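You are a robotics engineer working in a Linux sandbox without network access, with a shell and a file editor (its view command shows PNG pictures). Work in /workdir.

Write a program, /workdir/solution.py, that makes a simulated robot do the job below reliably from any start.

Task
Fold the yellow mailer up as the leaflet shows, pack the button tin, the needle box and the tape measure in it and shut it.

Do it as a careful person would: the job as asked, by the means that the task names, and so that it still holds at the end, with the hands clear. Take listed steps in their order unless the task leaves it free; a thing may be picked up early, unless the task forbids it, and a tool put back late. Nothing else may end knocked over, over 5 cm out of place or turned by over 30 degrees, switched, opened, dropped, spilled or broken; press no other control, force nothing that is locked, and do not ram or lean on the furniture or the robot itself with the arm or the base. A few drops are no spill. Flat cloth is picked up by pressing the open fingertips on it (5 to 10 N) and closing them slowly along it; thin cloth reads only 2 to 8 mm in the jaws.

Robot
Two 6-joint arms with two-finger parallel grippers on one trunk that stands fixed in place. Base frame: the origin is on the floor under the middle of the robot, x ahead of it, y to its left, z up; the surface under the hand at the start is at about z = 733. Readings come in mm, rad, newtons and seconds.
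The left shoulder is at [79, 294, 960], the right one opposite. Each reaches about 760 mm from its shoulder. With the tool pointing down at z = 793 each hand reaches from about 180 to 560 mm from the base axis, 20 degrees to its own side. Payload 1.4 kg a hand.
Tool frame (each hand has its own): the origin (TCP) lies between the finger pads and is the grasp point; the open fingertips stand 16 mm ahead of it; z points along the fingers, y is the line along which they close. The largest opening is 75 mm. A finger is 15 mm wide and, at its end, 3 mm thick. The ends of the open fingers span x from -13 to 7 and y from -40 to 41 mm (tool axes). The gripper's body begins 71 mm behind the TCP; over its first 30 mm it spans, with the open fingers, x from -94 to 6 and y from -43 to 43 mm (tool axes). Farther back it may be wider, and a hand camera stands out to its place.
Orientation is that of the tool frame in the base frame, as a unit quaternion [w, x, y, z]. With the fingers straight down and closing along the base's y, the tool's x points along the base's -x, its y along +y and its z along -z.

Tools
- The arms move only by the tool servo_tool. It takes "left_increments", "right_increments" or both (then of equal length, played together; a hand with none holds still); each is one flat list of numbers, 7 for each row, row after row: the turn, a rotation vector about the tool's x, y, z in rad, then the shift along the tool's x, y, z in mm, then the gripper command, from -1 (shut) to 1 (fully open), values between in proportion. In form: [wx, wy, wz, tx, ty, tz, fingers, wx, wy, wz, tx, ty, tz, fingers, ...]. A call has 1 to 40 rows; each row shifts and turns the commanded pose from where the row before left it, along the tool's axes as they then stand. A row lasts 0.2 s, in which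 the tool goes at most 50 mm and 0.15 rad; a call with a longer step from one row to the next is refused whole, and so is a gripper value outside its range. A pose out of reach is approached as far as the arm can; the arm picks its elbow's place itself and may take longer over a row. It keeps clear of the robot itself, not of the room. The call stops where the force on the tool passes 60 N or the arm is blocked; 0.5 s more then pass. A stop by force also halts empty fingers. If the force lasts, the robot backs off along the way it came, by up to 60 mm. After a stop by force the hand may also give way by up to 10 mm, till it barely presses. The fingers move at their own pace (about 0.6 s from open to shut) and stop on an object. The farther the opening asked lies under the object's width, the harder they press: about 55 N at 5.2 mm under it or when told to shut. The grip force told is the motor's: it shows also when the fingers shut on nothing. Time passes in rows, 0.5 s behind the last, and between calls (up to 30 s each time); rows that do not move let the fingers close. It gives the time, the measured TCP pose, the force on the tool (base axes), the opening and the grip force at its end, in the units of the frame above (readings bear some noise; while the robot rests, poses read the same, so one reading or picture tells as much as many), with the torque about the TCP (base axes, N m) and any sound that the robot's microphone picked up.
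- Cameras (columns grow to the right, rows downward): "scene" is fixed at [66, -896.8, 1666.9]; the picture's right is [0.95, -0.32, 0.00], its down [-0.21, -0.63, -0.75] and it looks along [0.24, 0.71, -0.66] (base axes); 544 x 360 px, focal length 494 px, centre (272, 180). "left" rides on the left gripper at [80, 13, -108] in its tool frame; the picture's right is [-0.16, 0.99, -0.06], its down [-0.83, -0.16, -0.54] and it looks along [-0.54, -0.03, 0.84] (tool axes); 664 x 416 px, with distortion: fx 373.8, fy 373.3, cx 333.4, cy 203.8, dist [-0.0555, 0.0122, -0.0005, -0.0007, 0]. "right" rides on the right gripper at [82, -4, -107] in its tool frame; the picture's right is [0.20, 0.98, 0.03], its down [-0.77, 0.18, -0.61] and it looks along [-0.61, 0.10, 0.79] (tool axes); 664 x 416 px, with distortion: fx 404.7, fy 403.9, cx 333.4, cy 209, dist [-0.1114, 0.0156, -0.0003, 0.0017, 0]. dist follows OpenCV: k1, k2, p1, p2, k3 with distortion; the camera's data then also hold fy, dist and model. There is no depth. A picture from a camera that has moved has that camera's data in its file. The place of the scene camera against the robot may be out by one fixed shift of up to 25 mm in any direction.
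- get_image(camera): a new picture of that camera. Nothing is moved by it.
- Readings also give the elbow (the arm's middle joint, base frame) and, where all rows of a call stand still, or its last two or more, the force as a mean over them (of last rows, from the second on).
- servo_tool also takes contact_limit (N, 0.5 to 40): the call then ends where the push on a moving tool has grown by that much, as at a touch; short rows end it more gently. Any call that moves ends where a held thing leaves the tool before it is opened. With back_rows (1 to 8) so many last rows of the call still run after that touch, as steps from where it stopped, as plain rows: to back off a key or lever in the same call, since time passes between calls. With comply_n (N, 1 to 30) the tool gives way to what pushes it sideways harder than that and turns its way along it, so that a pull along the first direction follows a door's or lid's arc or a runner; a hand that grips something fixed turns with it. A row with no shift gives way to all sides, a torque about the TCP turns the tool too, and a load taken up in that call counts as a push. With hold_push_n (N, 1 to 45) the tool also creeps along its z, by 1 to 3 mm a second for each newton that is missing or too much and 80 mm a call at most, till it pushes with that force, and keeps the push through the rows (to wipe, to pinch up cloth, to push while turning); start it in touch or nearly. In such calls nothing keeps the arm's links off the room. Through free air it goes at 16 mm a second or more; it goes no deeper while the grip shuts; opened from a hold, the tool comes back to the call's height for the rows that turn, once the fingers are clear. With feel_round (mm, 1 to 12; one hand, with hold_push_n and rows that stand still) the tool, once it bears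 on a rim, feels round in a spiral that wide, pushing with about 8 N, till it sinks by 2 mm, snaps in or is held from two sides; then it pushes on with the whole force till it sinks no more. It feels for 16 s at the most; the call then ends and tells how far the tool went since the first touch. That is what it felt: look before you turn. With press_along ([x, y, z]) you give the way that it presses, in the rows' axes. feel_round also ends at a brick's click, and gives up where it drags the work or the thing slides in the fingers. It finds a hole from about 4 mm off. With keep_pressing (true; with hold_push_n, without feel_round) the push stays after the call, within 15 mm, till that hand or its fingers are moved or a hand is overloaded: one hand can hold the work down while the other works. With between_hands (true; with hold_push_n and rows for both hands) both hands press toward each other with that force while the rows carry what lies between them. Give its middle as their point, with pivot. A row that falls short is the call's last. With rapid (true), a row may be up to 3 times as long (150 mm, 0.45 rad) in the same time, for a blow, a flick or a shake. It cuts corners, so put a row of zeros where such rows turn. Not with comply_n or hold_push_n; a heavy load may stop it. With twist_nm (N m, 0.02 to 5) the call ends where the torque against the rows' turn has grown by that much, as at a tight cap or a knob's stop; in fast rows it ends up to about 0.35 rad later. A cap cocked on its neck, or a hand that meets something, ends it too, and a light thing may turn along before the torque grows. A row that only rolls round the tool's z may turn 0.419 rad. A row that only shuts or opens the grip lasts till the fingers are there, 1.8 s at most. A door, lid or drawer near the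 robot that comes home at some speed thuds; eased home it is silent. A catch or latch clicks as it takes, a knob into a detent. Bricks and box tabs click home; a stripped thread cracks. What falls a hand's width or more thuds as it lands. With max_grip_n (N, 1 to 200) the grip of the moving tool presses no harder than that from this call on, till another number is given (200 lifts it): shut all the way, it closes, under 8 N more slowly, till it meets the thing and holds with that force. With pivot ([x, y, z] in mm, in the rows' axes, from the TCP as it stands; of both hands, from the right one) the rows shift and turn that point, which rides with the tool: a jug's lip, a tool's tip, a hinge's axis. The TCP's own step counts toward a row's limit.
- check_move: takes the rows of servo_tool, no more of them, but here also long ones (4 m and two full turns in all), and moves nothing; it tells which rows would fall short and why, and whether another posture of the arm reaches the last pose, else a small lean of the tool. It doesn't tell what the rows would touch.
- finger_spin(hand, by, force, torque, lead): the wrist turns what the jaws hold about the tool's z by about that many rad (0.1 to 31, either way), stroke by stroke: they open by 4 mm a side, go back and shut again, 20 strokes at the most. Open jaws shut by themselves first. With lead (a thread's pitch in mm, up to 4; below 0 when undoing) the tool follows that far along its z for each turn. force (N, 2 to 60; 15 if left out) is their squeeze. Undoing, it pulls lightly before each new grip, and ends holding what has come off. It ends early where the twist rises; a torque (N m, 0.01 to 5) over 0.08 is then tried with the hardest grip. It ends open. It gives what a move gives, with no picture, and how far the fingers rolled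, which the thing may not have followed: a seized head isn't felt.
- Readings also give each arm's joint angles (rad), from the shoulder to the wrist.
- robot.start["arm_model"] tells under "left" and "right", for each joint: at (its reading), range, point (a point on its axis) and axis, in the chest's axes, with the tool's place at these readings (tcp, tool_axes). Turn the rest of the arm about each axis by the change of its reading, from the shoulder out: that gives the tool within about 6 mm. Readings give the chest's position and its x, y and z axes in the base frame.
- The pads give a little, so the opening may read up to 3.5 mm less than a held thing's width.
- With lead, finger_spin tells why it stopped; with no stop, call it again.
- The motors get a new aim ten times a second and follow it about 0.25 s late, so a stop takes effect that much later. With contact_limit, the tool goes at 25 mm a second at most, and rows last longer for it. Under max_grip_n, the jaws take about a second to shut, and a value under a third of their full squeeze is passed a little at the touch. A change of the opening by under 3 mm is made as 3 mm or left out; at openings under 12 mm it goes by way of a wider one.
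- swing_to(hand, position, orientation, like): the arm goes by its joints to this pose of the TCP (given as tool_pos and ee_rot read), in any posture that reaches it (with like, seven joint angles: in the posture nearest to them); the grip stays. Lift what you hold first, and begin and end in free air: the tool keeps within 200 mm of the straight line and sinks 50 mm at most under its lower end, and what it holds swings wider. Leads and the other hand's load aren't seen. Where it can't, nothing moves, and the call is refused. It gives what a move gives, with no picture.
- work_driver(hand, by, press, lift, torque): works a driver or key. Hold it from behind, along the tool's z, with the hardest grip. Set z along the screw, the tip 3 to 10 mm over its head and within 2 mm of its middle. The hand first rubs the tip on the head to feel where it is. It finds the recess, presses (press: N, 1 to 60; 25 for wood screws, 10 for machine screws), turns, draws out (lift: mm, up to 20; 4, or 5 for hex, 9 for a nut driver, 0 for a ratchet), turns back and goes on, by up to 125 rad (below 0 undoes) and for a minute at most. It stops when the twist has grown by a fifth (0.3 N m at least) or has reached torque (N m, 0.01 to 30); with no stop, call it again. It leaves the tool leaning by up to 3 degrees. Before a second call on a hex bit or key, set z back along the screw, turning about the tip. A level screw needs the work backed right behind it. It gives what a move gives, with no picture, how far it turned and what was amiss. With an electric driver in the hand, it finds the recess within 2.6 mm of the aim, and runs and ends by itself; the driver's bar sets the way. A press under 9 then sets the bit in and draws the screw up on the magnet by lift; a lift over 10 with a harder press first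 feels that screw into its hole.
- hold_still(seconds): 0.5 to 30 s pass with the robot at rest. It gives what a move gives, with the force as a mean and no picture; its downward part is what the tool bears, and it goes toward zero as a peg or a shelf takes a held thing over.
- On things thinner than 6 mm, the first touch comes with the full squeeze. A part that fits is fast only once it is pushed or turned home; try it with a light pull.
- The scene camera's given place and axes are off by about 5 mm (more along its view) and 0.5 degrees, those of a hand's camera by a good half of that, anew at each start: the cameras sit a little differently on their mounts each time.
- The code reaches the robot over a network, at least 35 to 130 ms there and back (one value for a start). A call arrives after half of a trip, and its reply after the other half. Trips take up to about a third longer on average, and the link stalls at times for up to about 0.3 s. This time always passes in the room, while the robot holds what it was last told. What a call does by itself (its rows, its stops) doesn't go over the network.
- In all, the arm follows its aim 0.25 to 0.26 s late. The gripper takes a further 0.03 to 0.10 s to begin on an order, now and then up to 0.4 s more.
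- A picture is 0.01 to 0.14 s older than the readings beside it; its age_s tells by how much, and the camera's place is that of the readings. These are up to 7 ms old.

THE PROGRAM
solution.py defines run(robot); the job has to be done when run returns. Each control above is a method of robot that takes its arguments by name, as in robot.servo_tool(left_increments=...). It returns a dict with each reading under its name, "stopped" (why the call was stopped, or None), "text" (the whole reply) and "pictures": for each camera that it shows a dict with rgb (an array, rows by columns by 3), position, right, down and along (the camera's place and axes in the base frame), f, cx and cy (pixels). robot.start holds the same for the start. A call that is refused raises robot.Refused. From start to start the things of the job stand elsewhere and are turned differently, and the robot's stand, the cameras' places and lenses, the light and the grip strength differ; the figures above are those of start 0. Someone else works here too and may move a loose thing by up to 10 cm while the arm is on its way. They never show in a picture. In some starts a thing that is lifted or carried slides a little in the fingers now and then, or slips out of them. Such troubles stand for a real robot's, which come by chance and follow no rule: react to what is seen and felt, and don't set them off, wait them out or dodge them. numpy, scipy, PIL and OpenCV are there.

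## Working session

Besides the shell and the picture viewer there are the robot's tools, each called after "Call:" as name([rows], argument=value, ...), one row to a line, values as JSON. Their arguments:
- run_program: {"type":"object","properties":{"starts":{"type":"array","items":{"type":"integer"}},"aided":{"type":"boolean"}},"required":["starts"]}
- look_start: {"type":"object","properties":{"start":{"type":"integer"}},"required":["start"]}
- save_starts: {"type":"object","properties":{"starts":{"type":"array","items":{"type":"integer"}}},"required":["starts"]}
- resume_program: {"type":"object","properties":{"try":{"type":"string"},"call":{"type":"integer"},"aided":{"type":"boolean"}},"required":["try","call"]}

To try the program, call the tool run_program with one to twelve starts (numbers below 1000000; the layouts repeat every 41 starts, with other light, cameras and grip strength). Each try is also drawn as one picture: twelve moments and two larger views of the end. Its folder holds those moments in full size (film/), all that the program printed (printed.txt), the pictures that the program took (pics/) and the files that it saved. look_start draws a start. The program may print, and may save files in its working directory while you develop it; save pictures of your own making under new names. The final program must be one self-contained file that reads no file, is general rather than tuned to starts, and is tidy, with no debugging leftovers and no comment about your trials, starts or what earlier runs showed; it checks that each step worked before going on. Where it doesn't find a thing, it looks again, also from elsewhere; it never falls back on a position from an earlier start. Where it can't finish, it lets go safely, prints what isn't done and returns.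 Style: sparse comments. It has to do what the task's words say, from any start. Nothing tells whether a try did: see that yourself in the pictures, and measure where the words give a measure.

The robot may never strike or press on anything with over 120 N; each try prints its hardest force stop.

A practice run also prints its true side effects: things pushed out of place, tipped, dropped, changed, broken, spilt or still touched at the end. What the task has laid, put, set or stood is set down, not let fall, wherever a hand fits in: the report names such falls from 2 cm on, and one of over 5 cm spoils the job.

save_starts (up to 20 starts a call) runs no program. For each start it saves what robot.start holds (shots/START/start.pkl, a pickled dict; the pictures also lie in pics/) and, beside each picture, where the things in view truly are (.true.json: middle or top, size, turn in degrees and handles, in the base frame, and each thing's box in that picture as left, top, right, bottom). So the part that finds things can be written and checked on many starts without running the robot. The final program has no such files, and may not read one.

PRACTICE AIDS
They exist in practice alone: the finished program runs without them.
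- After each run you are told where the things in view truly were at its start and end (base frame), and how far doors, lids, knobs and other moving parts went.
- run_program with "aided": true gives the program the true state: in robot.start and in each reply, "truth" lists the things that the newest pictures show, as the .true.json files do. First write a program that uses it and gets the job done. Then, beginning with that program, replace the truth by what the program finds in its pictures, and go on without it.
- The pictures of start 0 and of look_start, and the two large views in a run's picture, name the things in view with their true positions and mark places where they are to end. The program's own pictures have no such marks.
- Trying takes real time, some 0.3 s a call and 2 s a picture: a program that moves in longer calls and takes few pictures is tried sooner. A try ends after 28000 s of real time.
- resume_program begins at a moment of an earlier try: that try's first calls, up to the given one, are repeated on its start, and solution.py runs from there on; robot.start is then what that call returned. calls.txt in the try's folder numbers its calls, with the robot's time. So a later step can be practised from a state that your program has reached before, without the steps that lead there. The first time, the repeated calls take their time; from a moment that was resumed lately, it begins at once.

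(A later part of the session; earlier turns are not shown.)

```bash
cd /workdir && LIMIT=1300 sh b.sh 99 && wc -l solution.py src/*.py && cat b.sh && ls runs | tail -20
```

```text
  2036 solution.py
    58 src/arm.py
   160 src/bench.py
    44 src/box.py
    58 src/cam.py
    56 src/dev.py
   132 src/dev2.py
    37 src/e1.py
    29 src/e10.py
    15 src/e11.py
    58 src/e12.py
   218 src/e13.py
   218 src/e13_full.py
    13 src/e14.py
    24 src/e2.py
    13 src/e3.py
    13 src/e4.py
    27 src/e5.py
    17 src/e6.py
    17 src/e7.py
    16 src/e8.py
    50 src/e9.py
    45 src/job.py
     7 src/job0.py
    87 src/kin.py
   153 src/lid.py
   171 src/lid_old.py
    51 src/pack.py
   213 src/rig.py
    30 src/rig0.py
   299 src/setup.py
   144 src/sides.py
   126 src/sight.py
   120 src/table.py
   166 src/track.py
   179 src/walls.py
  5100 total
# b.sh [STOP [TRACE [CAMS]]] dev build; b.sh final
P="kin cam arm box rig track sight table bench setup walls sides pack lid job"
for k in $P; do [ -f src/$k.py ] && cat src/$k.py; done > solution.py
[ "$1" = final ] || { cat src/dev2.py; echo "LIMIT=${LIMIT:-0};STOP=${1:-99};TRACE='$2'.split();CAMS='${3:-scene}'.split()"; } >> solution.py
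python3 -m py_compile solution.py
109_start10
109_start11
109_start2
109_start3
109_start39
109_start4
109_start5
109_start6
109_start8
110_start2
111_start12
111_start2
111_start22
111_start27
111_start30
111_start35
111_start4
111_start5
112_start4
113_start4
```

```bash
cd /workdir && cat src/job.py src/lid.py
```

```text
class Job(Lid):
    def steps(self):
        return [('finding everything', self.survey), ('squaring the blank up', self.square_up),
                ('measuring the blank', self.study),
                *((HAND[s] + ' back ear', self.crease_back_ear, s) for s in HAND), ('back wall', self.raise_back, -1),
                ('creasing the front wall', self.start_front, -1), ('front wall', self.raise_front, 1),
                *((HAND[s] + ' front ear', self.sweep_front_ear, s) for s in HAND),
                *((HAND[s] + ' side wall', self.fold_side, s) for s in HAND),
                *(('packing the ' + name, self.pack, name) for name in LAYOUT),
                *((HAND[s] + ' lid wing', self.fold_wing, s) for s in HAND),
                ('tuck flap', self.crease_tuck, 1), ('shutting the lid', self.shut, 1)]

    def release(self):
        """Takes the load off both hands, then opens and withdraws each as far as it will go."""
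        def relax(s):
            self.go({s: self.at(s).moved(gap=self.aim(s).gap)}, rest=1)

        def back_off(s):
            self.let_go(s, self.at(s).gap + 16 if self.aim(s).gap == 0 and self.at(s).gap > 0.8 else 0)

        for action in (relax, back_off, self.park, self.park):
            for s in HAND:
                with suppress(Exception):
                    action(s)

    def perform(self, step, *args):
        for _ in range(3):
            try:
                step(*args)
                return True
            except Exception as why:
                print('trouble:', why)
                self.release()
        return False


def run(robot):
    job = Job(robot)
    steps = job.steps()
    for i, (_, *step) in enumerate(steps):
        if not job.perform(*step):
            return print('not done:', ', '.join(name for name, *_ in steps[i:]))
    print('the mailer is folded, packed and shut')


BEND = 108
FLAPS = {'lid': (-2, 96), 'tuck': (30, 130)}


def spot(panel, p, lid=0, tuck=0, wing=0):
    R, t = fold({'back': 90, 'lid': lid, 'tuck': tuck, 'right wing': wing})[panel]
    return R @ p + t, R


class Lid(Pack):
    """Folds the lid's wings and tuck in, and shuts it. The tuck's spring against the front wall keeps it shut."""

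    def tuck_grip(self, s, tilt, lid, tuck, push=(0, 0, 0), gap=0, out=0):
        p, _ = spot('tuck', vec(58 + 0.77 * out, 248 + 0.64 * out, 0), lid, tuck)
        return self.pose(s, p, rx(lid + tuck) @ stance(0, 180, tilt), gap, push=rx(lid) @ push)

    def take_tuck(self, s, tilt, force):
        flaps = max(0, self.box['lid']), max(0, self.box['tuck'])
        self.go({s: [self.tuck_grip(s, 53, *flaps, gap=40, out=65), self.tuck_grip(s, tilt, *flaps, gap=40)]})
        if not 0.8 < self.grip(s) < 7:
            raise Trouble('the tuck is not in the fingers')
        self.box['lid'] = 0
        self.go({s: [self.tuck_grip(s, tilt, 0, flaps[1], -push * UP) for push in (0, force)]}, 50)

    def fold_wing(self, s):
        def pinch(a, gap=0, out=0):
            p, _ = spot('right wing', vec(113 + out, 192 + 0.8 * out, 0), wing=a)
            return self.pose(s, p, (-a, 180 - a, 52), gap)

        def astride(x, gap, force=0, z=122):
            return self.pose(s, (x, 65, z), (0, 180, 55), gap, (0, 1, 0), (-force, 0, 0))

        def braced(force):
            return self.aim(-s).moved(push=self.way(s, force, 0, -7))

        wing, squeeze = HAND[s] + ' wing', 27
        self.posts = BESIDE_LID
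        self.centre_tray({wing: (0, 120), 'lid': (-2, 40)})
        self.take_tuck(-s, 53, 7)
        for _ in range(4):
            start = self.box[wing]
            if start < 50:
                self.go({s: [pinch(start, 40, 55), pinch(start, 40)]})
                if 0.8 < self.grip(s) < 7:
                    self.go({s: [pinch(a) for a in np.linspace(start, 115, 8)]})
                    self.rig.wait(3)
                    self.go({s: [pinch(a) for a in (100, 85, 70)]})
                    start = 65
                self.let_go(s)
            if start >= 50:
                self.go({s: [astride(150, 40, z=166), astride(118, 39)]})
                self.go({s: [astride(104, 38, 1), astride(92, 37, 3), astride(55, 35, 3), astride(45, squeeze, 1)],
                         -s: [braced(force) for force in (1, 3, 3, 1)]}, 40)
                self.rig.wait(5)
                self.go({s: [astride(48, 48), astride(55, 70), astride(120, 70), astride(150, 70, z=166)],
                         -s: braced(0)}, 70)
            self.park(s)
            self.look([s], {wing: (0, 120)})
            if self.box[wing] > 81:
                return self.let_go(-s)
            if self.box[wing] > 68:
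                squeeze = max(14, squeeze - (88 - self.box[wing]))
        raise Trouble('the %s does not stay in' % wing)

    def crease_tuck(self, s):
        """The hand cannot turn far enough by itself, so the mailer rocks back a little for the rest."""
        def twist(a, force):
            lean = rx(-max(0, 0.55 * (a - 58)))
            self.go({s: self.swung(self.tuck_grip(s, 32, 0, a), (0, 60, 0), lean, lean @ (0, force, -4)),
                     -s: self.swung(self.on_front(-s), (0, 60, 0), lean, lean @ (0, -force, 0))}, 50)

        for _ in range(4):
            self.centre_tray({'lid': (-2, 40), 'tuck': (0, 90)})
            if self.box['tuck'] > 48:
                return
            self.take_tuck(s, 32, 2)
            self.clamp_front(-s, 0)
            for a in np.linspace(self.box['tuck'] + 15, 98, 7):
                twist(a, 1.4 + a / 150)
            self.rig.wait(8)
            twist(80, 1.3)
            twist(57, 0)
            self.let_go(s)
            self.let_go(-s)
            self.box['tuck'] = 55
        raise Trouble('the tuck does not stay folded')

    def on_ridge(self, s, lid, tuck):
        """One fingertip on the tuck and the other on the lid, astride the crease between them."""
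        p = spot('tuck', vec(0, 261, -1.5), lid, tuck)[0]
        _, y, z = spot('lid', vec(0, 193, -1.5), lid)[0] - p
        lean = rx(np.clip(np.degrees(np.arctan2(z, y)), 0, 30))
        return self.pose(s, p + 2 * UP, lean @ stance(0, 180, 35), min(np.hypot(y, z), 46), (0, -1, 0))

    def on_lid(self, s, lid, lean=0, gap=66, force=0):
        p = spot('lid', vec(0, 193, -1.5), lid)[0]
        return self.pose(s, p + 2 * UP, rx(lean) @ stance(0, 180, 35), gap, (0, 1, 0), (0, 0, -force))

    def behind(self, s, x=0, off=0):
        return self.pose(s, (x, 66.5 + off, 42 + x / 5), (-80, 188, 62))

    def tuck_in(self, s, bend):
        """This hand bends the tuck in and lowers the lid, while the other backs the mailer."""
        def steer(*stages):
            stages = np.array([(self.box['lid'], self.box['tuck']), *stages])
            steps = [step for a, b in zip(stages, stages[1:])
                     for step in np.linspace(a, b, 2 + int(abs((b - a) / (3, 5)).max()))[1:]]
            self.rig.follow({HAND[s]: [self.on_ridge(s, *step) for step in steps], HAND[-s]: [self.behind(-s)]})
            self.box.update(lid=steps[-1][0], tuck=steps[-1][1])

        lid, ajar, entry = max(0, self.box['lid']), max(53, self.box['lid'] + 2), self.behind(-s, 125, 14)
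        near = self.on_ridge(s, lid, self.box['tuck'])
        self.go({-s: [*self.rig.detour(HAND[-s], entry), self.behind(-s, 0, 12), self.behind(-s, 0, 1)]})
        self.go({s: [*self.rig.detour(HAND[s], near.moved(self.way(s, 120, 0, 22))), near.moved(22 * UP)]})
        self.go({s: near.moved(5 * UP)}, 60)
        self.rig.settle(*HANDS)
        steer((min(lid + 15, ajar), 78), (np.clip(lid + 28, 40, ajar), 88), (ajar, bend))
        steer((66, bend - 6), (72, bend - 11))
        self.go({s: [self.on_lid(s, 74, 16, 48, 3), self.on_lid(s, 77, 5, force=3)], -s: self.behind(-s)}, 20)
        self.look(HAND, {'lid': (60, 90), 'tuck': (45, 105)})
        return self.box['tuck'] > 85

    def press_lid(self, s):
        self.go({s: [self.on_lid(s, 88, force=4), self.on_lid(s, 90, force=14)]}, 40, rest=3)
        self.rig.wait(6)
        self.go({s: [self.on_lid(s, 88), self.on_lid(s, 88).moved(50 * UP)]}, 60)
        self.box.update(lid=90, tuck=90)

    def lid_is_down(self):
        """Looks along the top of the mailer from both sides."""
        self.go({s: self.rig.detour(HAND[s], self.pose(s, (125, -25, 85), (0, 180, 50), 75)) for s in HAND})
        self.look(HAND, FLAPS)
        self.park(*HAND)
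        return self.box['lid'] > 85.5

    def shut(self, s):
        for n in range(5):
            self.centre_tray(FLAPS)
            if self.box['lid'] > 80 and self.lid_is_down():
                return
            if self.box['lid'] > 66:
                self.go({s: [self.on_lid(s, 66).moved(self.way(s, x, 0, 25)) for x in (120, 0)]})
                self.press_lid(s)
                continue
            # A tuck that is bent farther than it must be loses its spring.
            if self.tuck_in(s, BEND + 6 * n):
                self.press_lid(s)
            else:
                self.go({s: self.on_lid(s, 77).moved(90 * UP)}, 60)
            self.go({s: self.aim(s).moved(self.way(s, 120, 0, 0)), -s: [self.behind(-s, 0, 12), self.behind(-s, 125, 14)]})
        raise Trouble('the lid does not stay shut')
```

Call:
run_program(starts=[27,22,12,4,7,13,14,16,18,19], aided=true)

```text
start 27: the program ran to its end; ended at 916 s after 601 calls; force stops 0; side effects: none; picture: runs/114_start27/film.png
truly, at the start (base frame, mm): yellow mailer middle [291.0, -103.0, 736.0], turned -62.0 degrees; button tin middle [499.0, -263.0, 746.0], turned -15.0 degrees; yellow mailer inside top [294.0, -101.0, 737.0], turned -62.0 degrees; needle box middle [460.0, 247.0, 744.0], turned -91.0 degrees; tape measure middle [238.0, 278.0, 744.0], turned -82.0 degrees; yellow mailer left back ear middle [308.0, 44.0, 736.0], turned to 0.0 degrees (shut 90.0, open 0.0); yellow mailer left lid wing middle [392.0, 74.0, 736.0], turned to 0.0 degrees (shut 90.0, open 0.0); yellow mailer back wall middle [367.0, -61.0, 736.0], turned to -0.0 degrees (shut 90.0, open 0.0); yellow mailer right outer wall middle [351.0, -214.0, 736.0], turned to -0.0 degrees (shut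 90.0, open 0.0); yellow mailer front wall middle [215.0, -144.0, 736.0], turned to 0.0 degrees (shut 90.0, open 0.0); yellow mailer left inner wall middle [202.0, 62.0, 736.0], turned to 0.0 degrees (shut 90.0, open 0.0); yellow mailer left wall top middle [216.0, 35.0, 736.0], turned to 0.0 degrees (shut 90.0, open 0.0); yellow mailer right back ear middle [423.0, -168.0, 736.0], turned to 0.0 degrees (shut 90.0, open 0.0); yellow mailer left outer wall middle [231.0, 8.0, 736.0], turned to -0.0 degrees (shut 90.0, open 0.0); yellow mailer right wall top middle [366.0, -241.0, 736.0], turned to 0.0 degrees (shut 90.0, open 0.0); yellow mailer right front ear middle [274.0, -250.0, 736.0], turned to -0.0 degrees (shut 90.0, open 0.0)
truly, at the end (base frame, mm): yellow mailer middle [416.0, 4.0, 736.0], turned -85.0 degrees; button tin middle [409.0, -376.0, 746.0], turned -22.0 degrees; yellow mailer inside top [420.0, 4.0, 737.0], turned -85.0 degrees; tape measure middle [392.0, 395.0, 744.0], turned 16.0 degrees; yellow mailer right inner wall middle [426.0, -103.0, 799.0], turned to 53.5 degrees (shut 90.0, open 0.0); yellow mailer right wall top middle [428.0, -127.0, 783.0], turned to 46.3 degrees (shut 90.0, open 0.0); yellow mailer left front ear middle [372.0, 102.0, 763.0], turned to 75.1 degrees (shut 90.0, open 0.0); yellow mailer right front ear middle [391.0, -96.0, 763.0], turned to 85.1 degrees (shut 90.0, open 0.0); yellow mailer left inner wall middle [399.0, 191.0, 737.0], turned to 0.1 degrees (shut 90.0, open 0.0); yellow mailer left wall top middle [402.0, 160.0, 737.0], turned to 0.2 degrees (shut 90.0, open 0.0); yellow mailer right outer wall middle [427.0, -111.0, 758.0], turned to 51.8 degrees (shut 90.0, open 0.0); yellow mailer left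 outer wall middle [405.0, 130.0, 736.0], turned to 0.7 degrees (shut 90.0, open 0.0); yellow mailer left back ear middle [463.0, 112.0, 772.0], turned to 71.4 degrees (shut 90.0, open 0.0); yellow mailer right back ear middle [481.0, -89.0, 772.0], turned to 81.5 degrees (shut 90.0, open 0.0); yellow mailer front wall middle [356.0, -1.0, 763.0], turned to 87.2 degrees (shut 90.0, open 0.0); yellow mailer left lid wing middle [538.0, 123.0, 823.0], turned to -1.4 degrees (shut 90.0, open 0.0)
truly, parts that move: yellow mailer left back ear turns from 90 (shut) to 0 (open) degrees: 0 at the start, 0 to 151.5 on the way, 71.4 at the end; yellow mailer left lid wing turns from 90 (shut) to 0 (open) degrees: 0 at the start, -2.7 to 0 on the way, -1.4 at the end; yellow mailer back wall turns from 90 (shut) to 0 (open) degrees: -0 at the start, -0 to 91.7 on the way, 51 at the end; yellow mailer right outer wall turns from 90 (shut) to 0 (open) degrees: -0 at the start, -0 to 90.5 on the way, 51.8 at the end; yellow mailer front wall turns from 90 (shut) to 0 (open) degrees: 0 at the start, 0 to 146.4 on the way, 87.2 at the end; yellow mailer left inner wall turns from 90 (shut) to 0 (open) degrees: 0 at the start, 0 to 0.1 on the way, 0.1 at the end; yellow mailer left wall top turns from 90 (shut) to 0 (open) degrees: 0 at the start, 0 to 0.2 on the way, 0.2 at the end; yellow mailer right back ear turns from 90 (shut) to 0 (open) degrees: 0 at the start, 0 to 149.2 on the way, 81.5 at the end

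start 22: the program ran to its end; ended at 1329 s after 848 calls; force stops 0; side effects: none; picture: runs/114_start22/film.png
truly, at the start (base frame, mm): yellow mailer middle [429.0, -126.0, 722.0], turned 98.0 degrees; button tin middle [391.0, -496.0, 732.0], turned -140.0 degrees; yellow mailer inside top [425.0, -127.0, 724.0], turned 98.0 degrees; needle box middle [481.0, 166.0, 731.0], turned -175.0 degrees; tape measure middle [600.0, 104.0, 730.0], turned 55.0 degrees; yellow mailer left back ear middle [362.0, -258.0, 722.0], turned to 0.0 degrees (shut 90.0, open 0.0); yellow mailer back wall middle [343.0, -139.0, 722.0], turned to -0.0 degrees (shut 90.0, open 0.0); yellow mailer left lid wing middle [273.0, -257.0, 722.0], turned to 0.0 degrees (shut 90.0, open 0.0); yellow mailer lid middle [259.0, -151.0, 722.0], turned to -0.0 degrees (shut 90.0, open 0.0); yellow mailer left outer wall middle [447.0, -251.0, 722.0], turned to -0.0 degrees (shut 90.0, open 0.0); yellow mailer left wall top middle [451.0, -281.0, 722.0], turned to 0.0 degrees (shut 90.0, open 0.0); yellow mailer left inner wall middle [456.0, -311.0, 722.0], turned to 0.0 degrees (shut 90.0, open 0.0); yellow mailer tuck flap middle [179.0, -163.0, 722.0], turned to -0.0 degrees (shut 90.0, open 0.0); yellow mailer right lid wing middle [242.0, -45.0, 722.0], turned to 0.0 degrees (shut 90.0, open 0.0); yellow mailer right back ear middle [327.0, -19.0, 722.0], turned to 0.0 degrees (shut 90.0, open 0.0); yellow mailer left front ear middle [531.0, -233.0, 722.0], turned to -0.0 degrees (shut 90.0, open 0.0)
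truly, at the end (base frame, mm): yellow mailer middle [409.0, -9.0, 722.0], turned -86.0 degrees; yellow mailer left wall top middle [402.0, 86.0, 777.0], turned to 93.6 degrees (shut 90.0, open 0.0); yellow mailer right wall top middle [416.0, -104.0, 777.0], turned to 93.1 degrees (shut 90.0, open 0.0); yellow mailer left outer wall middle [402.0, 89.0, 750.0], turned to 89.5 degrees (shut 90.0, open 0.0); yellow mailer left lid wing middle [403.0, 78.0, 755.0], turned to 88.9 degrees (shut 90.0, open 0.0); yellow mailer left inner wall middle [402.0, 82.0, 750.0], turned to 85.6 degrees (shut 90.0, open 0.0); yellow mailer right outer wall middle [416.0, -108.0, 750.0], turned to 89.5 degrees (shut 90.0, open 0.0); yellow mailer right lid wing middle [415.0, -97.0, 755.0], turned to 88.9 degrees (shut 90.0, open 0.0); yellow mailer right inner wall middle [415.0, -101.0, 750.0], turned to 86.1 degrees (shut 90.0, open 0.0); yellow mailer lid middle [409.0, -9.0, 775.0], turned to 91.3 degrees (shut 90.0, open 0.0); yellow mailer front wall middle [350.0, -14.0, 749.0], turned to 89.4 degrees (shut 90.0, open 0.0); yellow mailer tuck flap middle [353.0, -13.0, 748.0], turned to 88.2 degrees (shut 90.0, open 0.0); yellow mailer back wall middle [467.0, -5.0, 750.0], turned to 91.0 degrees (shut 90.0, open 0.0)
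truly, parts that move: yellow mailer left back ear turns from 90 (shut) to 0 (open) degrees: 0 at the start, 0 to 156.8 on the way, 89.5 at the end; yellow mailer back wall turns from 90 (shut) to 0 (open) degrees: -0 at the start, -0 to 91.4 on the way, 91 at the end; yellow mailer left lid wing turns from 90 (shut) to 0 (open) degrees: 0 at the start, -0.1 to 150.9 on the way, 88.9 at the end; yellow mailer lid turns from 90 (shut) to 0 (open) degrees: -0 at the start, -1.7 to 91.3 on the way, 91.3 at the end; yellow mailer left outer wall turns from 90 (shut) to 0 (open) degrees: -0 at the start, -0 to 90.5 on the way, 89.5 at the end; yellow mailer left wall top turns from 90 (shut) to 0 (open) degrees: 0 at the start, 0 to 99.7 on the way, 93.6 at the end; yellow mailer left inner wall turns from 90 (shut) to 0 (open) degrees: 0 at the start, 0 to 109 on the way, 85.6 at the end; yellow mailer tuck flap turns from 90 (shut) to 0 (open) degrees: -0 at the start, -0.7 to 109 on the way, 88.2 at the end

start 12: the program ran to its end; ended at 1397 s after 891 calls; force stops 0; side effects: none; picture: runs/114_start12/film.png
truly, at the start (base frame, mm): yellow mailer middle [499.0, 86.0, 732.0], turned 155.0 degrees; button tin middle [461.0, -224.0, 742.0], turned 86.0 degrees; yellow mailer inside top [497.0, 83.0, 734.0], turned 155.0 degrees; needle box middle [349.0, 367.0, 741.0], turned -175.0 degrees; tape measure middle [507.0, 291.0, 740.0], turned 138.0 degrees; yellow mailer right lid wing middle [330.0, -26.0, 732.0], turned to 0.0 degrees (shut 90.0, open 0.0); yellow mailer right front ear middle [424.0, 214.0, 732.0], turned to -0.0 degrees (shut 90.0, open 0.0); yellow mailer right back ear middle [354.0, 59.0, 732.0], turned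 to 0.0 degrees (shut 90.0, open 0.0); yellow mailer right inner wall middle [329.0, 164.0, 732.0], turned to 0.0 degrees (shut 90.0, open 0.0); yellow mailer right wall top middle [356.0, 152.0, 732.0], turned to 0.0 degrees (shut 90.0, open 0.0); yellow mailer lid middle [428.0, -70.0, 732.0], turned to -0.0 degrees (shut 90.0, open 0.0); yellow mailer tuck flap middle [394.0, -143.0, 732.0], turned to -0.0 degrees (shut 90.0, open 0.0); yellow mailer right outer wall middle [384.0, 139.0, 732.0], turned to -0.0 degrees (shut 90.0, open 0.0); yellow mailer back wall middle [463.0, 8.0, 732.0], turned to -0.0 degrees (shut 90.0, open 0.0); yellow mailer front wall middle [535.0, 165.0, 732.0], turned to 0.0 degrees (shut 90.0, open 0.0); yellow mailer left lid wing middle [525.0, -115.0, 732.0], turned to 0.0 degrees (shut 90.0, open 0.0)
truly, at the end (base frame, mm): yellow mailer middle [426.0, -9.0, 732.0], turned -87.0 degrees; yellow mailer left wall top middle [421.0, 86.0, 787.0], turned to 93.6 degrees (shut 90.0, open 0.0); yellow mailer right wall top middle [431.0, -104.0, 787.0], turned to 93.1 degrees (shut 90.0, open 0.0); yellow mailer left outer wall middle [421.0, 90.0, 760.0], turned to 89.5 degrees (shut 90.0, open 0.0); yellow mailer right outer wall middle [431.0, -107.0, 760.0], turned to 89.5 degrees (shut 90.0, open 0.0); yellow mailer right lid wing middle [430.0, -96.0, 765.0], turned to 88.9 degrees (shut 90.0, open 0.0); yellow mailer left inner wall middle [421.0, 83.0, 760.0], turned to 85.7 degrees (shut 90.0, open 0.0); yellow mailer right inner wall middle [431.0, -100.0, 760.0], turned to 86.1 degrees (shut 90.0, open 0.0); yellow mailer lid middle [426.0, -9.0, 785.0], turned to 90.9 degrees (shut 90.0, open 0.0); yellow mailer front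 wall middle [366.0, -12.0, 759.0], turned to 89.0 degrees (shut 90.0, open 0.0); yellow mailer tuck flap middle [369.0, -12.0, 758.0], turned to 88.6 degrees (shut 90.0, open 0.0); yellow mailer back wall middle [484.0, -6.0, 760.0], turned to 91.4 degrees (shut 90.0, open 0.0)
truly, parts that move: yellow mailer right lid wing turns from 90 (shut) to 0 (open) degrees: 0 at the start, 0 to 150.2 on the way, 88.9 at the end; yellow mailer right front ear turns from 90 (shut) to 0 (open) degrees: -0 at the start, -26.4 to 148.1 on the way, 89.5 at the end; yellow mailer right back ear turns from 90 (shut) to 0 (open) degrees: 0 at the start, 0 to 146.4 on the way, 89.5 at the end; yellow mailer right inner wall turns from 90 (shut) to 0 (open) degrees: 0 at the start, 0 to 109.1 on the way, 86.1 at the end; yellow mailer right wall top turns from 90 (shut) to 0 (open) degrees: 0 at the start, -0.1 to 99.6 on the way, 93.1 at the end; yellow mailer lid turns from 90 (shut) to 0 (open) degrees: -0 at the start, -1.5 to 90.9 on the way, 90.9 at the end; yellow mailer tuck flap turns from 90 (shut) to 0 (open) degrees: -0 at the start, -0.5 to 123.4 on the way, 88.6 at the end; yellow mailer right outer wall turns from 90 (shut) to 0 (open) degrees: -0 at the start, -0 to 90.5 on the way, 89.5 at the end

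start 4: the program ran to its end; ended at 1402 s after 919 calls; force stops 0; side effects: none; picture: runs/114_start4/film.png
truly, at the start (base frame, mm): yellow mailer middle [360.0, 58.0, 727.0], turned -43.0 degrees; button tin middle [295.0, 305.0, 737.0], turned -67.0 degrees; yellow mailer inside top [363.0, 61.0, 729.0], turned -43.0 degrees; needle box middle [454.0, 328.0, 736.0], turned 26.0 degrees; tape measure middle [537.0, -203.0, 735.0], turned -159.0 degrees; yellow mailer left back ear middle [330.0, 203.0, 727.0], turned to 0.0 degrees (shut 90.0, open 0.0); yellow mailer front wall middle [301.0, -5.0, 727.0], turned to 0.0 degrees (shut 90.0, open 0.0); yellow mailer right front ear middle [390.0, -87.0, 727.0], turned to -0.0 degrees (shut 90.0, open 0.0); yellow mailer left lid wing middle [400.0, 258.0, 727.0], turned to 0.0 degrees (shut 90.0, open 0.0); yellow mailer left wall top middle [245.0, 166.0, 727.0], turned to 0.0 degrees (shut 90.0, open 0.0); yellow mailer left outer wall middle [268.0, 145.0, 727.0], turned to -0.0 degrees (shut 90.0, open 0.0); yellow mailer left inner wall middle [223.0, 186.0, 727.0], turned to 0.0 degrees (shut 90.0, open 0.0); yellow mailer right outer wall middle [452.0, -28.0, 727.0], turned to -0.0 degrees (shut 90.0, open 0.0); yellow mailer back wall middle [419.0, 122.0, 727.0], turned to -0.0 degrees (shut 90.0, open 0.0); yellow mailer right wall top middle [474.0, -49.0, 727.0], turned to 0.0 degrees (shut 90.0, open 0.0); yellow mailer lid middle [477.0, 183.0, 727.0], turned to -0.0 degrees (shut 90.0, open 0.0)
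truly, at the end (base frame, mm): yellow mailer middle [399.0, -5.0, 727.0], turned -88.0 degrees; yellow mailer right wall top middle [403.0, -100.0, 782.0], turned to 93.1 degrees (shut 90.0, open 0.0); yellow mailer left wall top middle [395.0, 90.0, 782.0], turned to 93.6 degrees (shut 90.0, open 0.0); yellow mailer right outer wall middle [404.0, -104.0, 755.0], turned to 89.5 degrees (shut 90.0, open 0.0); yellow mailer right lid wing middle [403.0, -93.0, 760.0], turned to 88.9 degrees (shut 90.0, open 0.0); yellow mailer right inner wall middle [403.0, -96.0, 755.0], turned to 86.1 degrees (shut 90.0, open 0.0); yellow mailer left outer wall middle [395.0, 93.0, 755.0], turned to 89.5 degrees (shut 90.0, open 0.0); yellow mailer left lid wing middle [395.0, 82.0, 760.0], turned to 88.9 degrees (shut 90.0, open 0.0); yellow mailer left inner wall middle [395.0, 86.0, 755.0], turned to 85.7 degrees (shut 90.0, open 0.0); yellow mailer lid middle [400.0, -5.0, 780.0], turned to 91.1 degrees (shut 90.0, open 0.0); yellow mailer front wall middle [340.0, -8.0, 755.0], turned to 89.2 degrees (shut 90.0, open 0.0); yellow mailer back wall middle [458.0, -3.0, 755.0], turned to 91.2 degrees (shut 90.0, open 0.0)
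truly, parts that move: yellow mailer left back ear turns from 90 (shut) to 0 (open) degrees: 0 at the start, 0 to 151.3 on the way, 89.5 at the end; yellow mailer front wall turns from 90 (shut) to 0 (open) degrees: 0 at the start, 0 to 146.6 on the way, 89.2 at the end; yellow mailer right front ear turns from 90 (shut) to 0 (open) degrees: -0 at the start, -27.9 to 152.1 on the way, 89.5 at the end; yellow mailer left lid wing turns from 90 (shut) to 0 (open) degrees: 0 at the start, -0.3 to 149.2 on the way, 88.9 at the end; yellow mailer left wall top turns from 90 (shut) to 0 (open) degrees: 0 at the start, 0 to 99.6 on the way, 93.6 at the end; yellow mailer left outer wall turns from 90 (shut) to 0 (open) degrees: -0 at the start, -0 to 90.5 on the way, 89.5 at the end; yellow mailer left inner wall turns from 90 (shut) to 0 (open) degrees: 0 at the start, 0 to 109.6 on the way, 85.7 at the end; yellow mailer right outer wall turns from 90 (shut) to 0 (open) degrees: -0 at the start, -0 to 90.5 on the way, 89.5 at the end

start 7: the program ran to its end; ended at 1346 s after 874 calls; force stops 0; side effects: none; picture: runs/114_start7/film.png
truly, at the start (base frame, mm): yellow mailer middle [553.0, -67.0, 728.0], turned 76.0 degrees; button tin middle [671.0, -401.0, 738.0], turned -22.0 degrees; yellow mailer inside top [549.0, -66.0, 729.0], turned 76.0 degrees; needle box middle [584.0, 292.0, 736.0], turned -95.0 degrees; tape measure middle [413.0, 263.0, 736.0], turned -35.0 degrees; yellow mailer right lid wing middle [411.0, 79.0, 728.0], turned to 0.0 degrees (shut 90.0, open 0.0); yellow mailer tuck flap middle [308.0, -5.0, 728.0], turned to -0.0 degrees (shut 90.0, open 0.0); yellow mailer lid middle [386.0, -25.0, 728.0], turned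 to -0.0 degrees (shut 90.0, open 0.0); yellow mailer right back ear middle [500.0, 71.0, 728.0], turned to 0.0 degrees (shut 90.0, open 0.0); yellow mailer back wall middle [469.0, -46.0, 728.0], turned to -0.0 degrees (shut 90.0, open 0.0); yellow mailer left lid wing middle [359.0, -128.0, 728.0], turned to 0.0 degrees (shut 90.0, open 0.0); yellow mailer right wall top middle [591.0, 85.0, 728.0], turned to 0.0 degrees (shut 90.0, open 0.0); yellow mailer right outer wall middle [584.0, 55.0, 728.0], turned to -0.0 degrees (shut 90.0, open 0.0); yellow mailer right inner wall middle [599.0, 115.0, 728.0], turned to 0.0 degrees (shut 90.0, open 0.0); yellow mailer left inner wall middle [507.0, -248.0, 728.0], turned to 0.0 degrees (shut 90.0, open 0.0); yellow mailer left back ear middle [441.0, -163.0, 728.0], turned to 0.0 degrees (shut 90.0, open 0.0)
truly, at the end (base frame, mm): yellow mailer middle [407.0, -3.0, 728.0], turned -86.0 degrees; yellow mailer left wall top middle [400.0, 92.0, 783.0], turned to 93.8 degrees (shut 90.0, open 0.0); yellow mailer right wall top middle [413.0, -98.0, 783.0], turned to 93.2 degrees (shut 90.0, open 0.0); yellow mailer left outer wall middle [400.0, 96.0, 756.0], turned to 89.5 degrees (shut 90.0, open 0.0); yellow mailer left lid wing middle [401.0, 84.0, 760.0], turned to 88.9 degrees (shut 90.0, open 0.0); yellow mailer left inner wall middle [401.0, 88.0, 755.0], turned to 85.5 degrees (shut 90.0, open 0.0); yellow mailer right outer wall middle [414.0, -101.0, 756.0], turned to 89.5 degrees (shut 90.0, open 0.0); yellow mailer right lid wing middle [413.0, -90.0, 760.0], turned to 88.9 degrees (shut 90.0, open 0.0); yellow mailer right inner wall middle [413.0, -94.0, 756.0], turned to 86.0 degrees (shut 90.0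, open 0.0); yellow mailer lid middle [407.0, -3.0, 781.0], turned to 91.1 degrees (shut 90.0, open 0.0); yellow mailer front wall middle [348.0, -7.0, 755.0], turned to 89.2 degrees (shut 90.0, open 0.0); yellow mailer tuck flap middle [351.0, -7.0, 754.0], turned to 88.4 degrees (shut 90.0, open 0.0); yellow mailer back wall middle [465.0, 1.0, 756.0], turned to 91.2 degrees (shut 90.0, open 0.0)
truly, parts that move: yellow mailer right lid wing turns from 90 (shut) to 0 (open) degrees: 0 at the start, 0 to 149.3 on the way, 88.9 at the end; yellow mailer tuck flap turns from 90 (shut) to 0 (open) degrees: -0 at the start, -0.7 to 106 on the way, 88.4 at the end; yellow mailer lid turns from 90 (shut) to 0 (open) degrees: -0 at the start, -2.5 to 91.1 on the way, 91.1 at the end; yellow mailer right back ear turns from 90 (shut) to 0 (open) degrees: 0 at the start, 0 to 150.9 on the way, 89.5 at the end; yellow mailer back wall turns from 90 (shut) to 0 (open) degrees: -0 at the start, -0 to 91.4 on the way, 91.2 at the end; yellow mailer left lid wing turns from 90 (shut) to 0 (open) degrees: 0 at the start, -0.2 to 147.6 on the way, 88.9 at the end; yellow mailer right wall top turns from 90 (shut) to 0 (open) degrees: 0 at the start, 0 to 99.2 on the way, 93.2 at the end; yellow mailer right outer wall turns from 90 (shut) to 0 (open) degrees: -0 at the start, -0 to 90.5 on the way, 89.5 at the end

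start 13: the program ran to its end; ended at 1327 s after 871 calls; force stops 0; side effects: none; picture: runs/114_start13/film.png
truly, at the start (base frame, mm): yellow mailer middle [421.0, -17.0, 739.0], turned -89.0 degrees; button tin middle [678.0, -290.0, 748.0], turned -78.0 degrees; yellow mailer inside top [425.0, -17.0, 740.0], turned -89.0 degrees; needle box middle [534.0, 245.0, 747.0], turned -121.0 degrees; tape measure middle [425.0, 371.0, 747.0], turned 58.0 degrees; yellow mailer right front ear middle [339.0, -140.0, 739.0], turned to -0.0 degrees (shut 90.0, open 0.0); yellow mailer left inner wall middle [417.0, 170.0, 739.0], turned to 0.0 degrees (shut 90.0, open 0.0); yellow mailer left wall top middle [417.0, 139.0, 739.0], turned to 0.0 degrees (shut 90.0, open 0.0); yellow mailer left front ear middle [333.0, 101.0, 739.0], turned to -0.0 degrees (shut 90.0, open 0.0); yellow mailer front wall middle [335.0, -20.0, 739.0], turned to 0.0 degrees (shut 90.0, open 0.0); yellow mailer left outer wall middle [418.0, 109.0, 739.0], turned to -0.0 degrees (shut 90.0, open 0.0); yellow mailer right outer wall middle [425.0, -143.0, 739.0], turned to -0.0 degrees (shut 90.0, open 0.0); yellow mailer right wall top middle [425.0, -174.0, 739.0], turned to 0.0 degrees (shut 90.0, open 0.0); yellow mailer right inner wall middle [426.0, -204.0, 739.0], turned to 0.0 degrees (shut 90.0, open 0.0); yellow mailer left back ear middle [503.0, 106.0, 739.0], turned to 0.0 degrees (shut 90.0, open 0.0); yellow mailer right back ear middle [510.0, -136.0, 739.0], turned to 0.0 degrees (shut 90.0, open 0.0)
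truly, at the end (base frame, mm): yellow mailer middle [398.0, -8.0, 739.0], turned -86.0 degrees; yellow mailer left wall top middle [391.0, 87.0, 794.0], turned to 93.4 degrees (shut 90.0, open 0.0); yellow mailer right wall top middle [406.0, -102.0, 794.0], turned to 92.4 degrees (shut 90.0, open 0.0); yellow mailer left outer wall middle [391.0, 91.0, 766.0], turned to 89.5 degrees (shut 90.0, open 0.0); yellow mailer left lid wing middle [392.0, 80.0, 771.0], turned to 88.9 degrees (shut 90.0, open 0.0); yellow mailer left inner wall middle [392.0, 84.0, 766.0], turned to 85.8 degrees (shut 90.0, open 0.0); yellow mailer right outer wall middle [406.0, -106.0, 766.0], turned to 89.5 degrees (shut 90.0, open 0.0); yellow mailer right lid wing middle [405.0, -95.0, 771.0], turned to 88.9 degrees (shut 90.0, open 0.0); yellow mailer right inner wall middle [405.0, -99.0, 766.0], turned to 86.8 degrees (shut 90.0, open 0.0); yellow mailer lid middle [399.0, -7.0, 791.0], turned to 91.5 degrees (shut 90.0, open 0.0); yellow mailer front wall middle [339.0, -12.0, 766.0], turned to 89.3 degrees (shut 90.0, open 0.0); yellow mailer tuck flap middle [342.0, -12.0, 765.0], turned to 88.0 degrees (shut 90.0, open 0.0); yellow mailer back wall middle [457.0, -3.0, 766.0], turned to 90.8 degrees (shut 90.0, open 0.0)
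truly, parts that move: yellow mailer right front ear turns from 90 (shut) to 0 (open) degrees: -0 at the start, -27.7 to 150 on the way, 89.5 at the end; yellow mailer left inner wall turns from 90 (shut) to 0 (open) degrees: 0 at the start, 0 to 98.6 on the way, 85.8 at the end; yellow mailer left wall top turns from 90 (shut) to 0 (open) degrees: 0 at the start, 0 to 99.5 on the way, 93.4 at the end; yellow mailer left front ear turns from 90 (shut) to 0 (open) degrees: -0 at the start, -27.7 to 157.9 on the way, 89.5 at the end; yellow mailer front wall turns from 90 (shut) to 0 (open) degrees: 0 at the start, 0 to 146.1 on the way, 89.3 at the end; yellow mailer left outer wall turns from 90 (shut) to 0 (open) degrees: -0 at the start, -0 to 90.5 on the way, 89.5 at the end; yellow mailer right outer wall turns from 90 (shut) to 0 (open) degrees: -0 at the start, -0 to 90.5 on the way, 89.5 at the end; yellow mailer right wall top turns from 90 (shut) to 0 (open) degrees: 0 at the start, 0 to 99.3 on the way, 92.4 at the end

start 14: the program ran to its end; ended at 1355 s after 874 calls; force stops 0; side effects: none; picture: runs/114_start14/film.png
truly, at the start (base frame, mm): yellow mailer middle [377.0, -113.0, 728.0], turned -62.0 degrees; button tin middle [341.0, 353.0, 738.0], turned 83.0 degrees; yellow mailer inside top [380.0, -111.0, 729.0], turned -62.0 degrees; needle box middle [455.0, -392.0, 736.0], turned -46.0 degrees; tape measure middle [304.0, 159.0, 736.0], turned -10.0 degrees; yellow mailer right front ear middle [359.0, -259.0, 728.0], turned to -0.0 degrees (shut 90.0, open 0.0); yellow mailer right outer wall middle [436.0, -224.0, 728.0], turned to -0.0 degrees (shut 90.0, open 0.0); yellow mailer left back ear middle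 [395.0, 34.0, 728.0], turned to 0.0 degrees (shut 90.0, open 0.0); yellow mailer left inner wall middle [288.0, 52.0, 728.0], turned to 0.0 degrees (shut 90.0, open 0.0); yellow mailer right wall top middle [451.0, -251.0, 728.0], turned to 0.0 degrees (shut 90.0, open 0.0); yellow mailer front wall middle [301.0, -153.0, 728.0], turned to 0.0 degrees (shut 90.0, open 0.0); yellow mailer left lid wing middle [478.0, 64.0, 728.0], turned to 0.0 degrees (shut 90.0, open 0.0); yellow mailer left wall top middle [303.0, 26.0, 728.0], turned to 0.0 degrees (shut 90.0, open 0.0); yellow mailer right inner wall middle [465.0, -277.0, 728.0], turned to 0.0 degrees (shut 90.0, open 0.0); yellow mailer left outer wall middle [317.0, -2.0, 728.0], turned to -0.0 degrees (shut 90.0, open 0.0); yellow mailer right back ear middle [509.0, -179.0, 728.0], turned to 0.0 degrees (shut 90.0, open 0.0)
truly, at the end (base frame, mm): yellow mailer middle [375.0, 62.0, 728.0], turned -126.0 degrees; button tin middle [434.0, 88.0, 741.0], turned -99.0 degrees; yellow mailer inside top [378.0, 59.0, 729.0], turned -126.0 degrees; needle box middle [389.0, 47.0, 739.0], turned -36.0 degrees; tape measure middle [371.0, -1.0, 739.0], turned -79.0 degrees; yellow mailer tuck flap middle [357.0, 75.0, 878.0], turned to 69.1 degrees (shut 90.0, open 0.0); yellow mailer left lid wing middle [437.0, 127.0, 824.0], turned to 81.1 degrees (shut 90.0, open 0.0); yellow mailer right lid wing middle [334.0, -17.0, 823.0], turned to 88.8 degrees (shut 90.0, open 0.0); yellow mailer left wall top middle [430.0, 139.0, 783.0], turned to 92.6 degrees (shut 90.0, open 0.0); yellow mailer left front ear middle [404.0, 158.0, 754.0], turned to 89.5 degrees (shut 90.0, open 0.0); yellow mailer right wall top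 middle [319.0, -16.0, 783.0], turned to 92.1 degrees (shut 90.0, open 0.0); yellow mailer front wall middle [327.0, 96.0, 755.0], turned to 90.4 degrees (shut 90.0, open 0.0); yellow mailer lid middle [399.0, 44.0, 832.0], turned to 31.0 degrees (shut 90.0, open 0.0); yellow mailer left outer wall middle [432.0, 142.0, 756.0], turned to 89.5 degrees (shut 90.0, open 0.0); yellow mailer right outer wall middle [317.0, -18.0, 756.0], turned to 89.5 degrees (shut 90.0, open 0.0); yellow mailer right inner wall middle [321.0, -13.0, 756.0], turned to 87.2 degrees (shut 90.0, open 0.0)
truly, parts that move: yellow mailer right front ear turns from 90 (shut) to 0 (open) degrees: -0 at the start, -26 to 159 on the way, 89.5 at the end; yellow mailer right outer wall turns from 90 (shut) to 0 (open) degrees: -0 at the start, -0 to 90.5 on the way, 89.5 at the end; yellow mailer left back ear turns from 90 (shut) to 0 (open) degrees: 0 at the start, 0 to 152.4 on the way, 89.5 at the end; yellow mailer left inner wall turns from 90 (shut) to 0 (open) degrees: 0 at the start, 0 to 108.9 on the way, 86.6 at the end; yellow mailer right wall top turns from 90 (shut) to 0 (open) degrees: 0 at the start, 0 to 99.4 on the way, 92.1 at the end; yellow mailer front wall turns from 90 (shut) to 0 (open) degrees: 0 at the start, 0 to 145.5 on the way, 90.4 at the end; yellow mailer left lid wing turns from 90 (shut) to 0 (open) degrees: 0 at the start, -0.2 to 148.4 on the way, 81.1 at the end; yellow mailer left wall top turns from 90 (shut) to 0 (open) degrees: 0 at the start, 0 to 99.6 on the way, 92.6 at the end

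start 16: the program ran to its end; ended at 1943 s after 1302 calls; force stops 0; side effects: mk box left back ear is still touched; picture: runs/114_start16/film.png
truly, at the start (base frame, mm): yellow mailer middle [401.0, 119.0, 726.0], turned -173.0 degrees; button tin middle [295.0, -216.0, 737.0], turned 38.0 degrees; yellow mailer inside top [402.0, 115.0, 728.0], turned -173.0 degrees; needle box middle [409.0, 359.0, 735.0], turned -145.0 degrees; tape measure middle [287.0, 324.0, 734.0], turned 53.0 degrees; yellow mailer right back ear middle [292.0, 19.0, 726.0], turned to 0.0 degrees (shut 90.0, open 0.0); yellow mailer right lid wing middle [317.0, -66.0, 726.0], turned to 0.0 degrees (shut 90.0, open 0.0); yellow mailer right wall top middle [245.0, 99.0, 726.0], turned to 0.0 degrees (shut 90.0, open 0.0); yellow mailer right outer wall middle [276.0, 103.0, 726.0], turned to -0.0 degrees (shut 90.0, open 0.0); yellow mailer right inner wall middle [215.0, 95.0, 726.0], turned to 0.0 degrees (shut 90.0, open 0.0); yellow mailer back wall middle [412.0, 33.0, 726.0], turned to -0.0 degrees (shut 90.0, open 0.0); yellow mailer lid middle [423.0, -51.0, 726.0], turned to -0.0 degrees (shut 90.0, open 0.0); yellow mailer tuck flap middle [434.0, -132.0, 726.0], turned to -0.0 degrees (shut 90.0, open 0.0); yellow mailer right front ear middle [270.0, 188.0, 726.0], turned to -0.0 degrees (shut 90.0, open 0.0); yellow mailer front wall middle [390.0, 204.0, 726.0], turned to 0.0 degrees (shut 90.0, open 0.0); yellow mailer left lid wing middle [530.0, -39.0, 726.0], turned to 0.0 degrees (shut 90.0, open 0.0)
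truly, at the end (base frame, mm): yellow mailer middle [410.0, 2.0, 726.0], turned -95.0 degrees; button tin middle [405.0, -387.0, 737.0], turned -42.0 degrees; yellow mailer inside top [414.0, 2.0, 728.0], turned -95.0 degrees; needle box middle [411.0, 384.0, 735.0], turned -166.0 degrees; yellow mailer left back ear middle [451.0, 91.0, 752.0], turned to 96.5 degrees (shut 90.0, open 0.0); yellow mailer left outer wall middle [422.0, 128.0, 726.0], turned to 0.2 degrees (shut 90.0, open 0.0); yellow mailer left front ear middle [385.0, 100.0, 754.0], turned to 89.0 degrees (shut 90.0, open 0.0); yellow mailer right inner wall middle [400.0, -102.0, 782.0], turned to 72.3 degrees (shut 90.0, open 0.0); yellow mailer left wall top middle [425.0, 158.0, 727.0], turned to -0.0 degrees (shut 90.0, open 0.0); yellow mailer right wall top middle [397.0, -129.0, 773.0], turned to 43.3 degrees (shut 90.0, open 0.0); yellow mailer right front ear middle [367.0, -90.0, 754.0], turned to 88.2 degrees (shut 90.0, open 0.0); yellow mailer right lid wing middle [460.0, -110.0, 840.0], turned to -1.5 degrees (shut 90.0, open 0.0); yellow mailer left lid wing middle [480.0, 103.0, 840.0], turned to 0.0 degrees (shut 90.0, open 0.0); yellow mailer right outer wall middle [399.0, -113.0, 748.0], turned to 52.1 degrees (shut 90.0, open 0.0); yellow mailer back wall middle [468.0, -3.0, 754.0], turned to 91.7 degrees (shut 90.0, open 0.0); yellow mailer left inner wall middle [427.0, 189.0, 727.0], turned to -0.0 degrees (shut 90.0, open 0.0)
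truly, parts that move: yellow mailer right back ear turns from 90 (shut) to 0 (open) degrees: 0 at the start, 0 to 150.5 on the way, 88.9 at the end; yellow mailer right lid wing turns from 90 (shut) to 0 (open) degrees: 0 at the start, -3.5 to 1.4 on the way, -1.5 at the end; yellow mailer right wall top turns from 90 (shut) to 0 (open) degrees: 0 at the start, 0 to 77.7 on the way, 43.3 at the end; yellow mailer right outer wall turns from 90 (shut) to 0 (open) degrees: -0 at the start, -0 to 90.5 on the way, 52.1 at the end; yellow mailer right inner wall turns from 90 (shut) to 0 (open) degrees: 0 at the start, 0 to 121.8 on the way, 72.3 at the end; yellow mailer back wall turns from 90 (shut) to 0 (open) degrees: -0 at the start, -0 to 92 on the way, 91.7 at the end; yellow mailer lid turns from 90 (shut) to 0 (open) degrees: -0 at the start, -4.9 to -0 on the way, -4.5 at the end; yellow mailer tuck flap turns from 90 (shut) to 0 (open) degrees: -0 at the start, -0 to 1.3 on the way, 0.9 at the end

start 18: the program ran to its end; ended at 1316 s after 845 calls; force stops 0; side effects: none; picture: runs/114_start18/film.png
truly, at the start (base frame, mm): yellow mailer middle [452.0, 3.0, 730.0], turned -107.0 degrees; button tin middle [613.0, 144.0, 741.0], turned -12.0 degrees; yellow mailer inside top [456.0, 1.0, 731.0], turned -107.0 degrees; needle box middle [499.0, 286.0, 738.0], turned 114.0 degrees; tape measure middle [441.0, -313.0, 737.0], turned -79.0 degrees; yellow mailer right wall top middle [406.0, -147.0, 730.0], turned to 0.0 degrees (shut 90.0, open 0.0); yellow mailer right inner wall middle [397.0, -176.0, 730.0], turned to 0.0 degrees (shut 90.0, open 0.0); yellow mailer right outer wall middle [415.0, -118.0, 730.0],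 turned to -0.0 degrees (shut 90.0, open 0.0); yellow mailer right front ear middle [335.0, -88.0, 730.0], turned to -0.0 degrees (shut 90.0, open 0.0); yellow mailer right back ear middle [498.0, -138.0, 730.0], turned to 0.0 degrees (shut 90.0, open 0.0); yellow mailer front wall middle [369.0, 28.0, 730.0], turned to 0.0 degrees (shut 90.0, open 0.0); yellow mailer left front ear middle [406.0, 143.0, 730.0], turned to -0.0 degrees (shut 90.0, open 0.0); yellow mailer back wall middle [535.0, -23.0, 730.0], turned to -0.0 degrees (shut 90.0, open 0.0); yellow mailer right lid wing middle [586.0, -151.0, 730.0], turned to 0.0 degrees (shut 90.0, open 0.0); yellow mailer left outer wall middle [489.0, 123.0, 730.0], turned to -0.0 degrees (shut 90.0, open 0.0); yellow mailer left wall top middle [498.0, 153.0, 730.0], turned to 0.0 degrees (shut 90.0, open 0.0)
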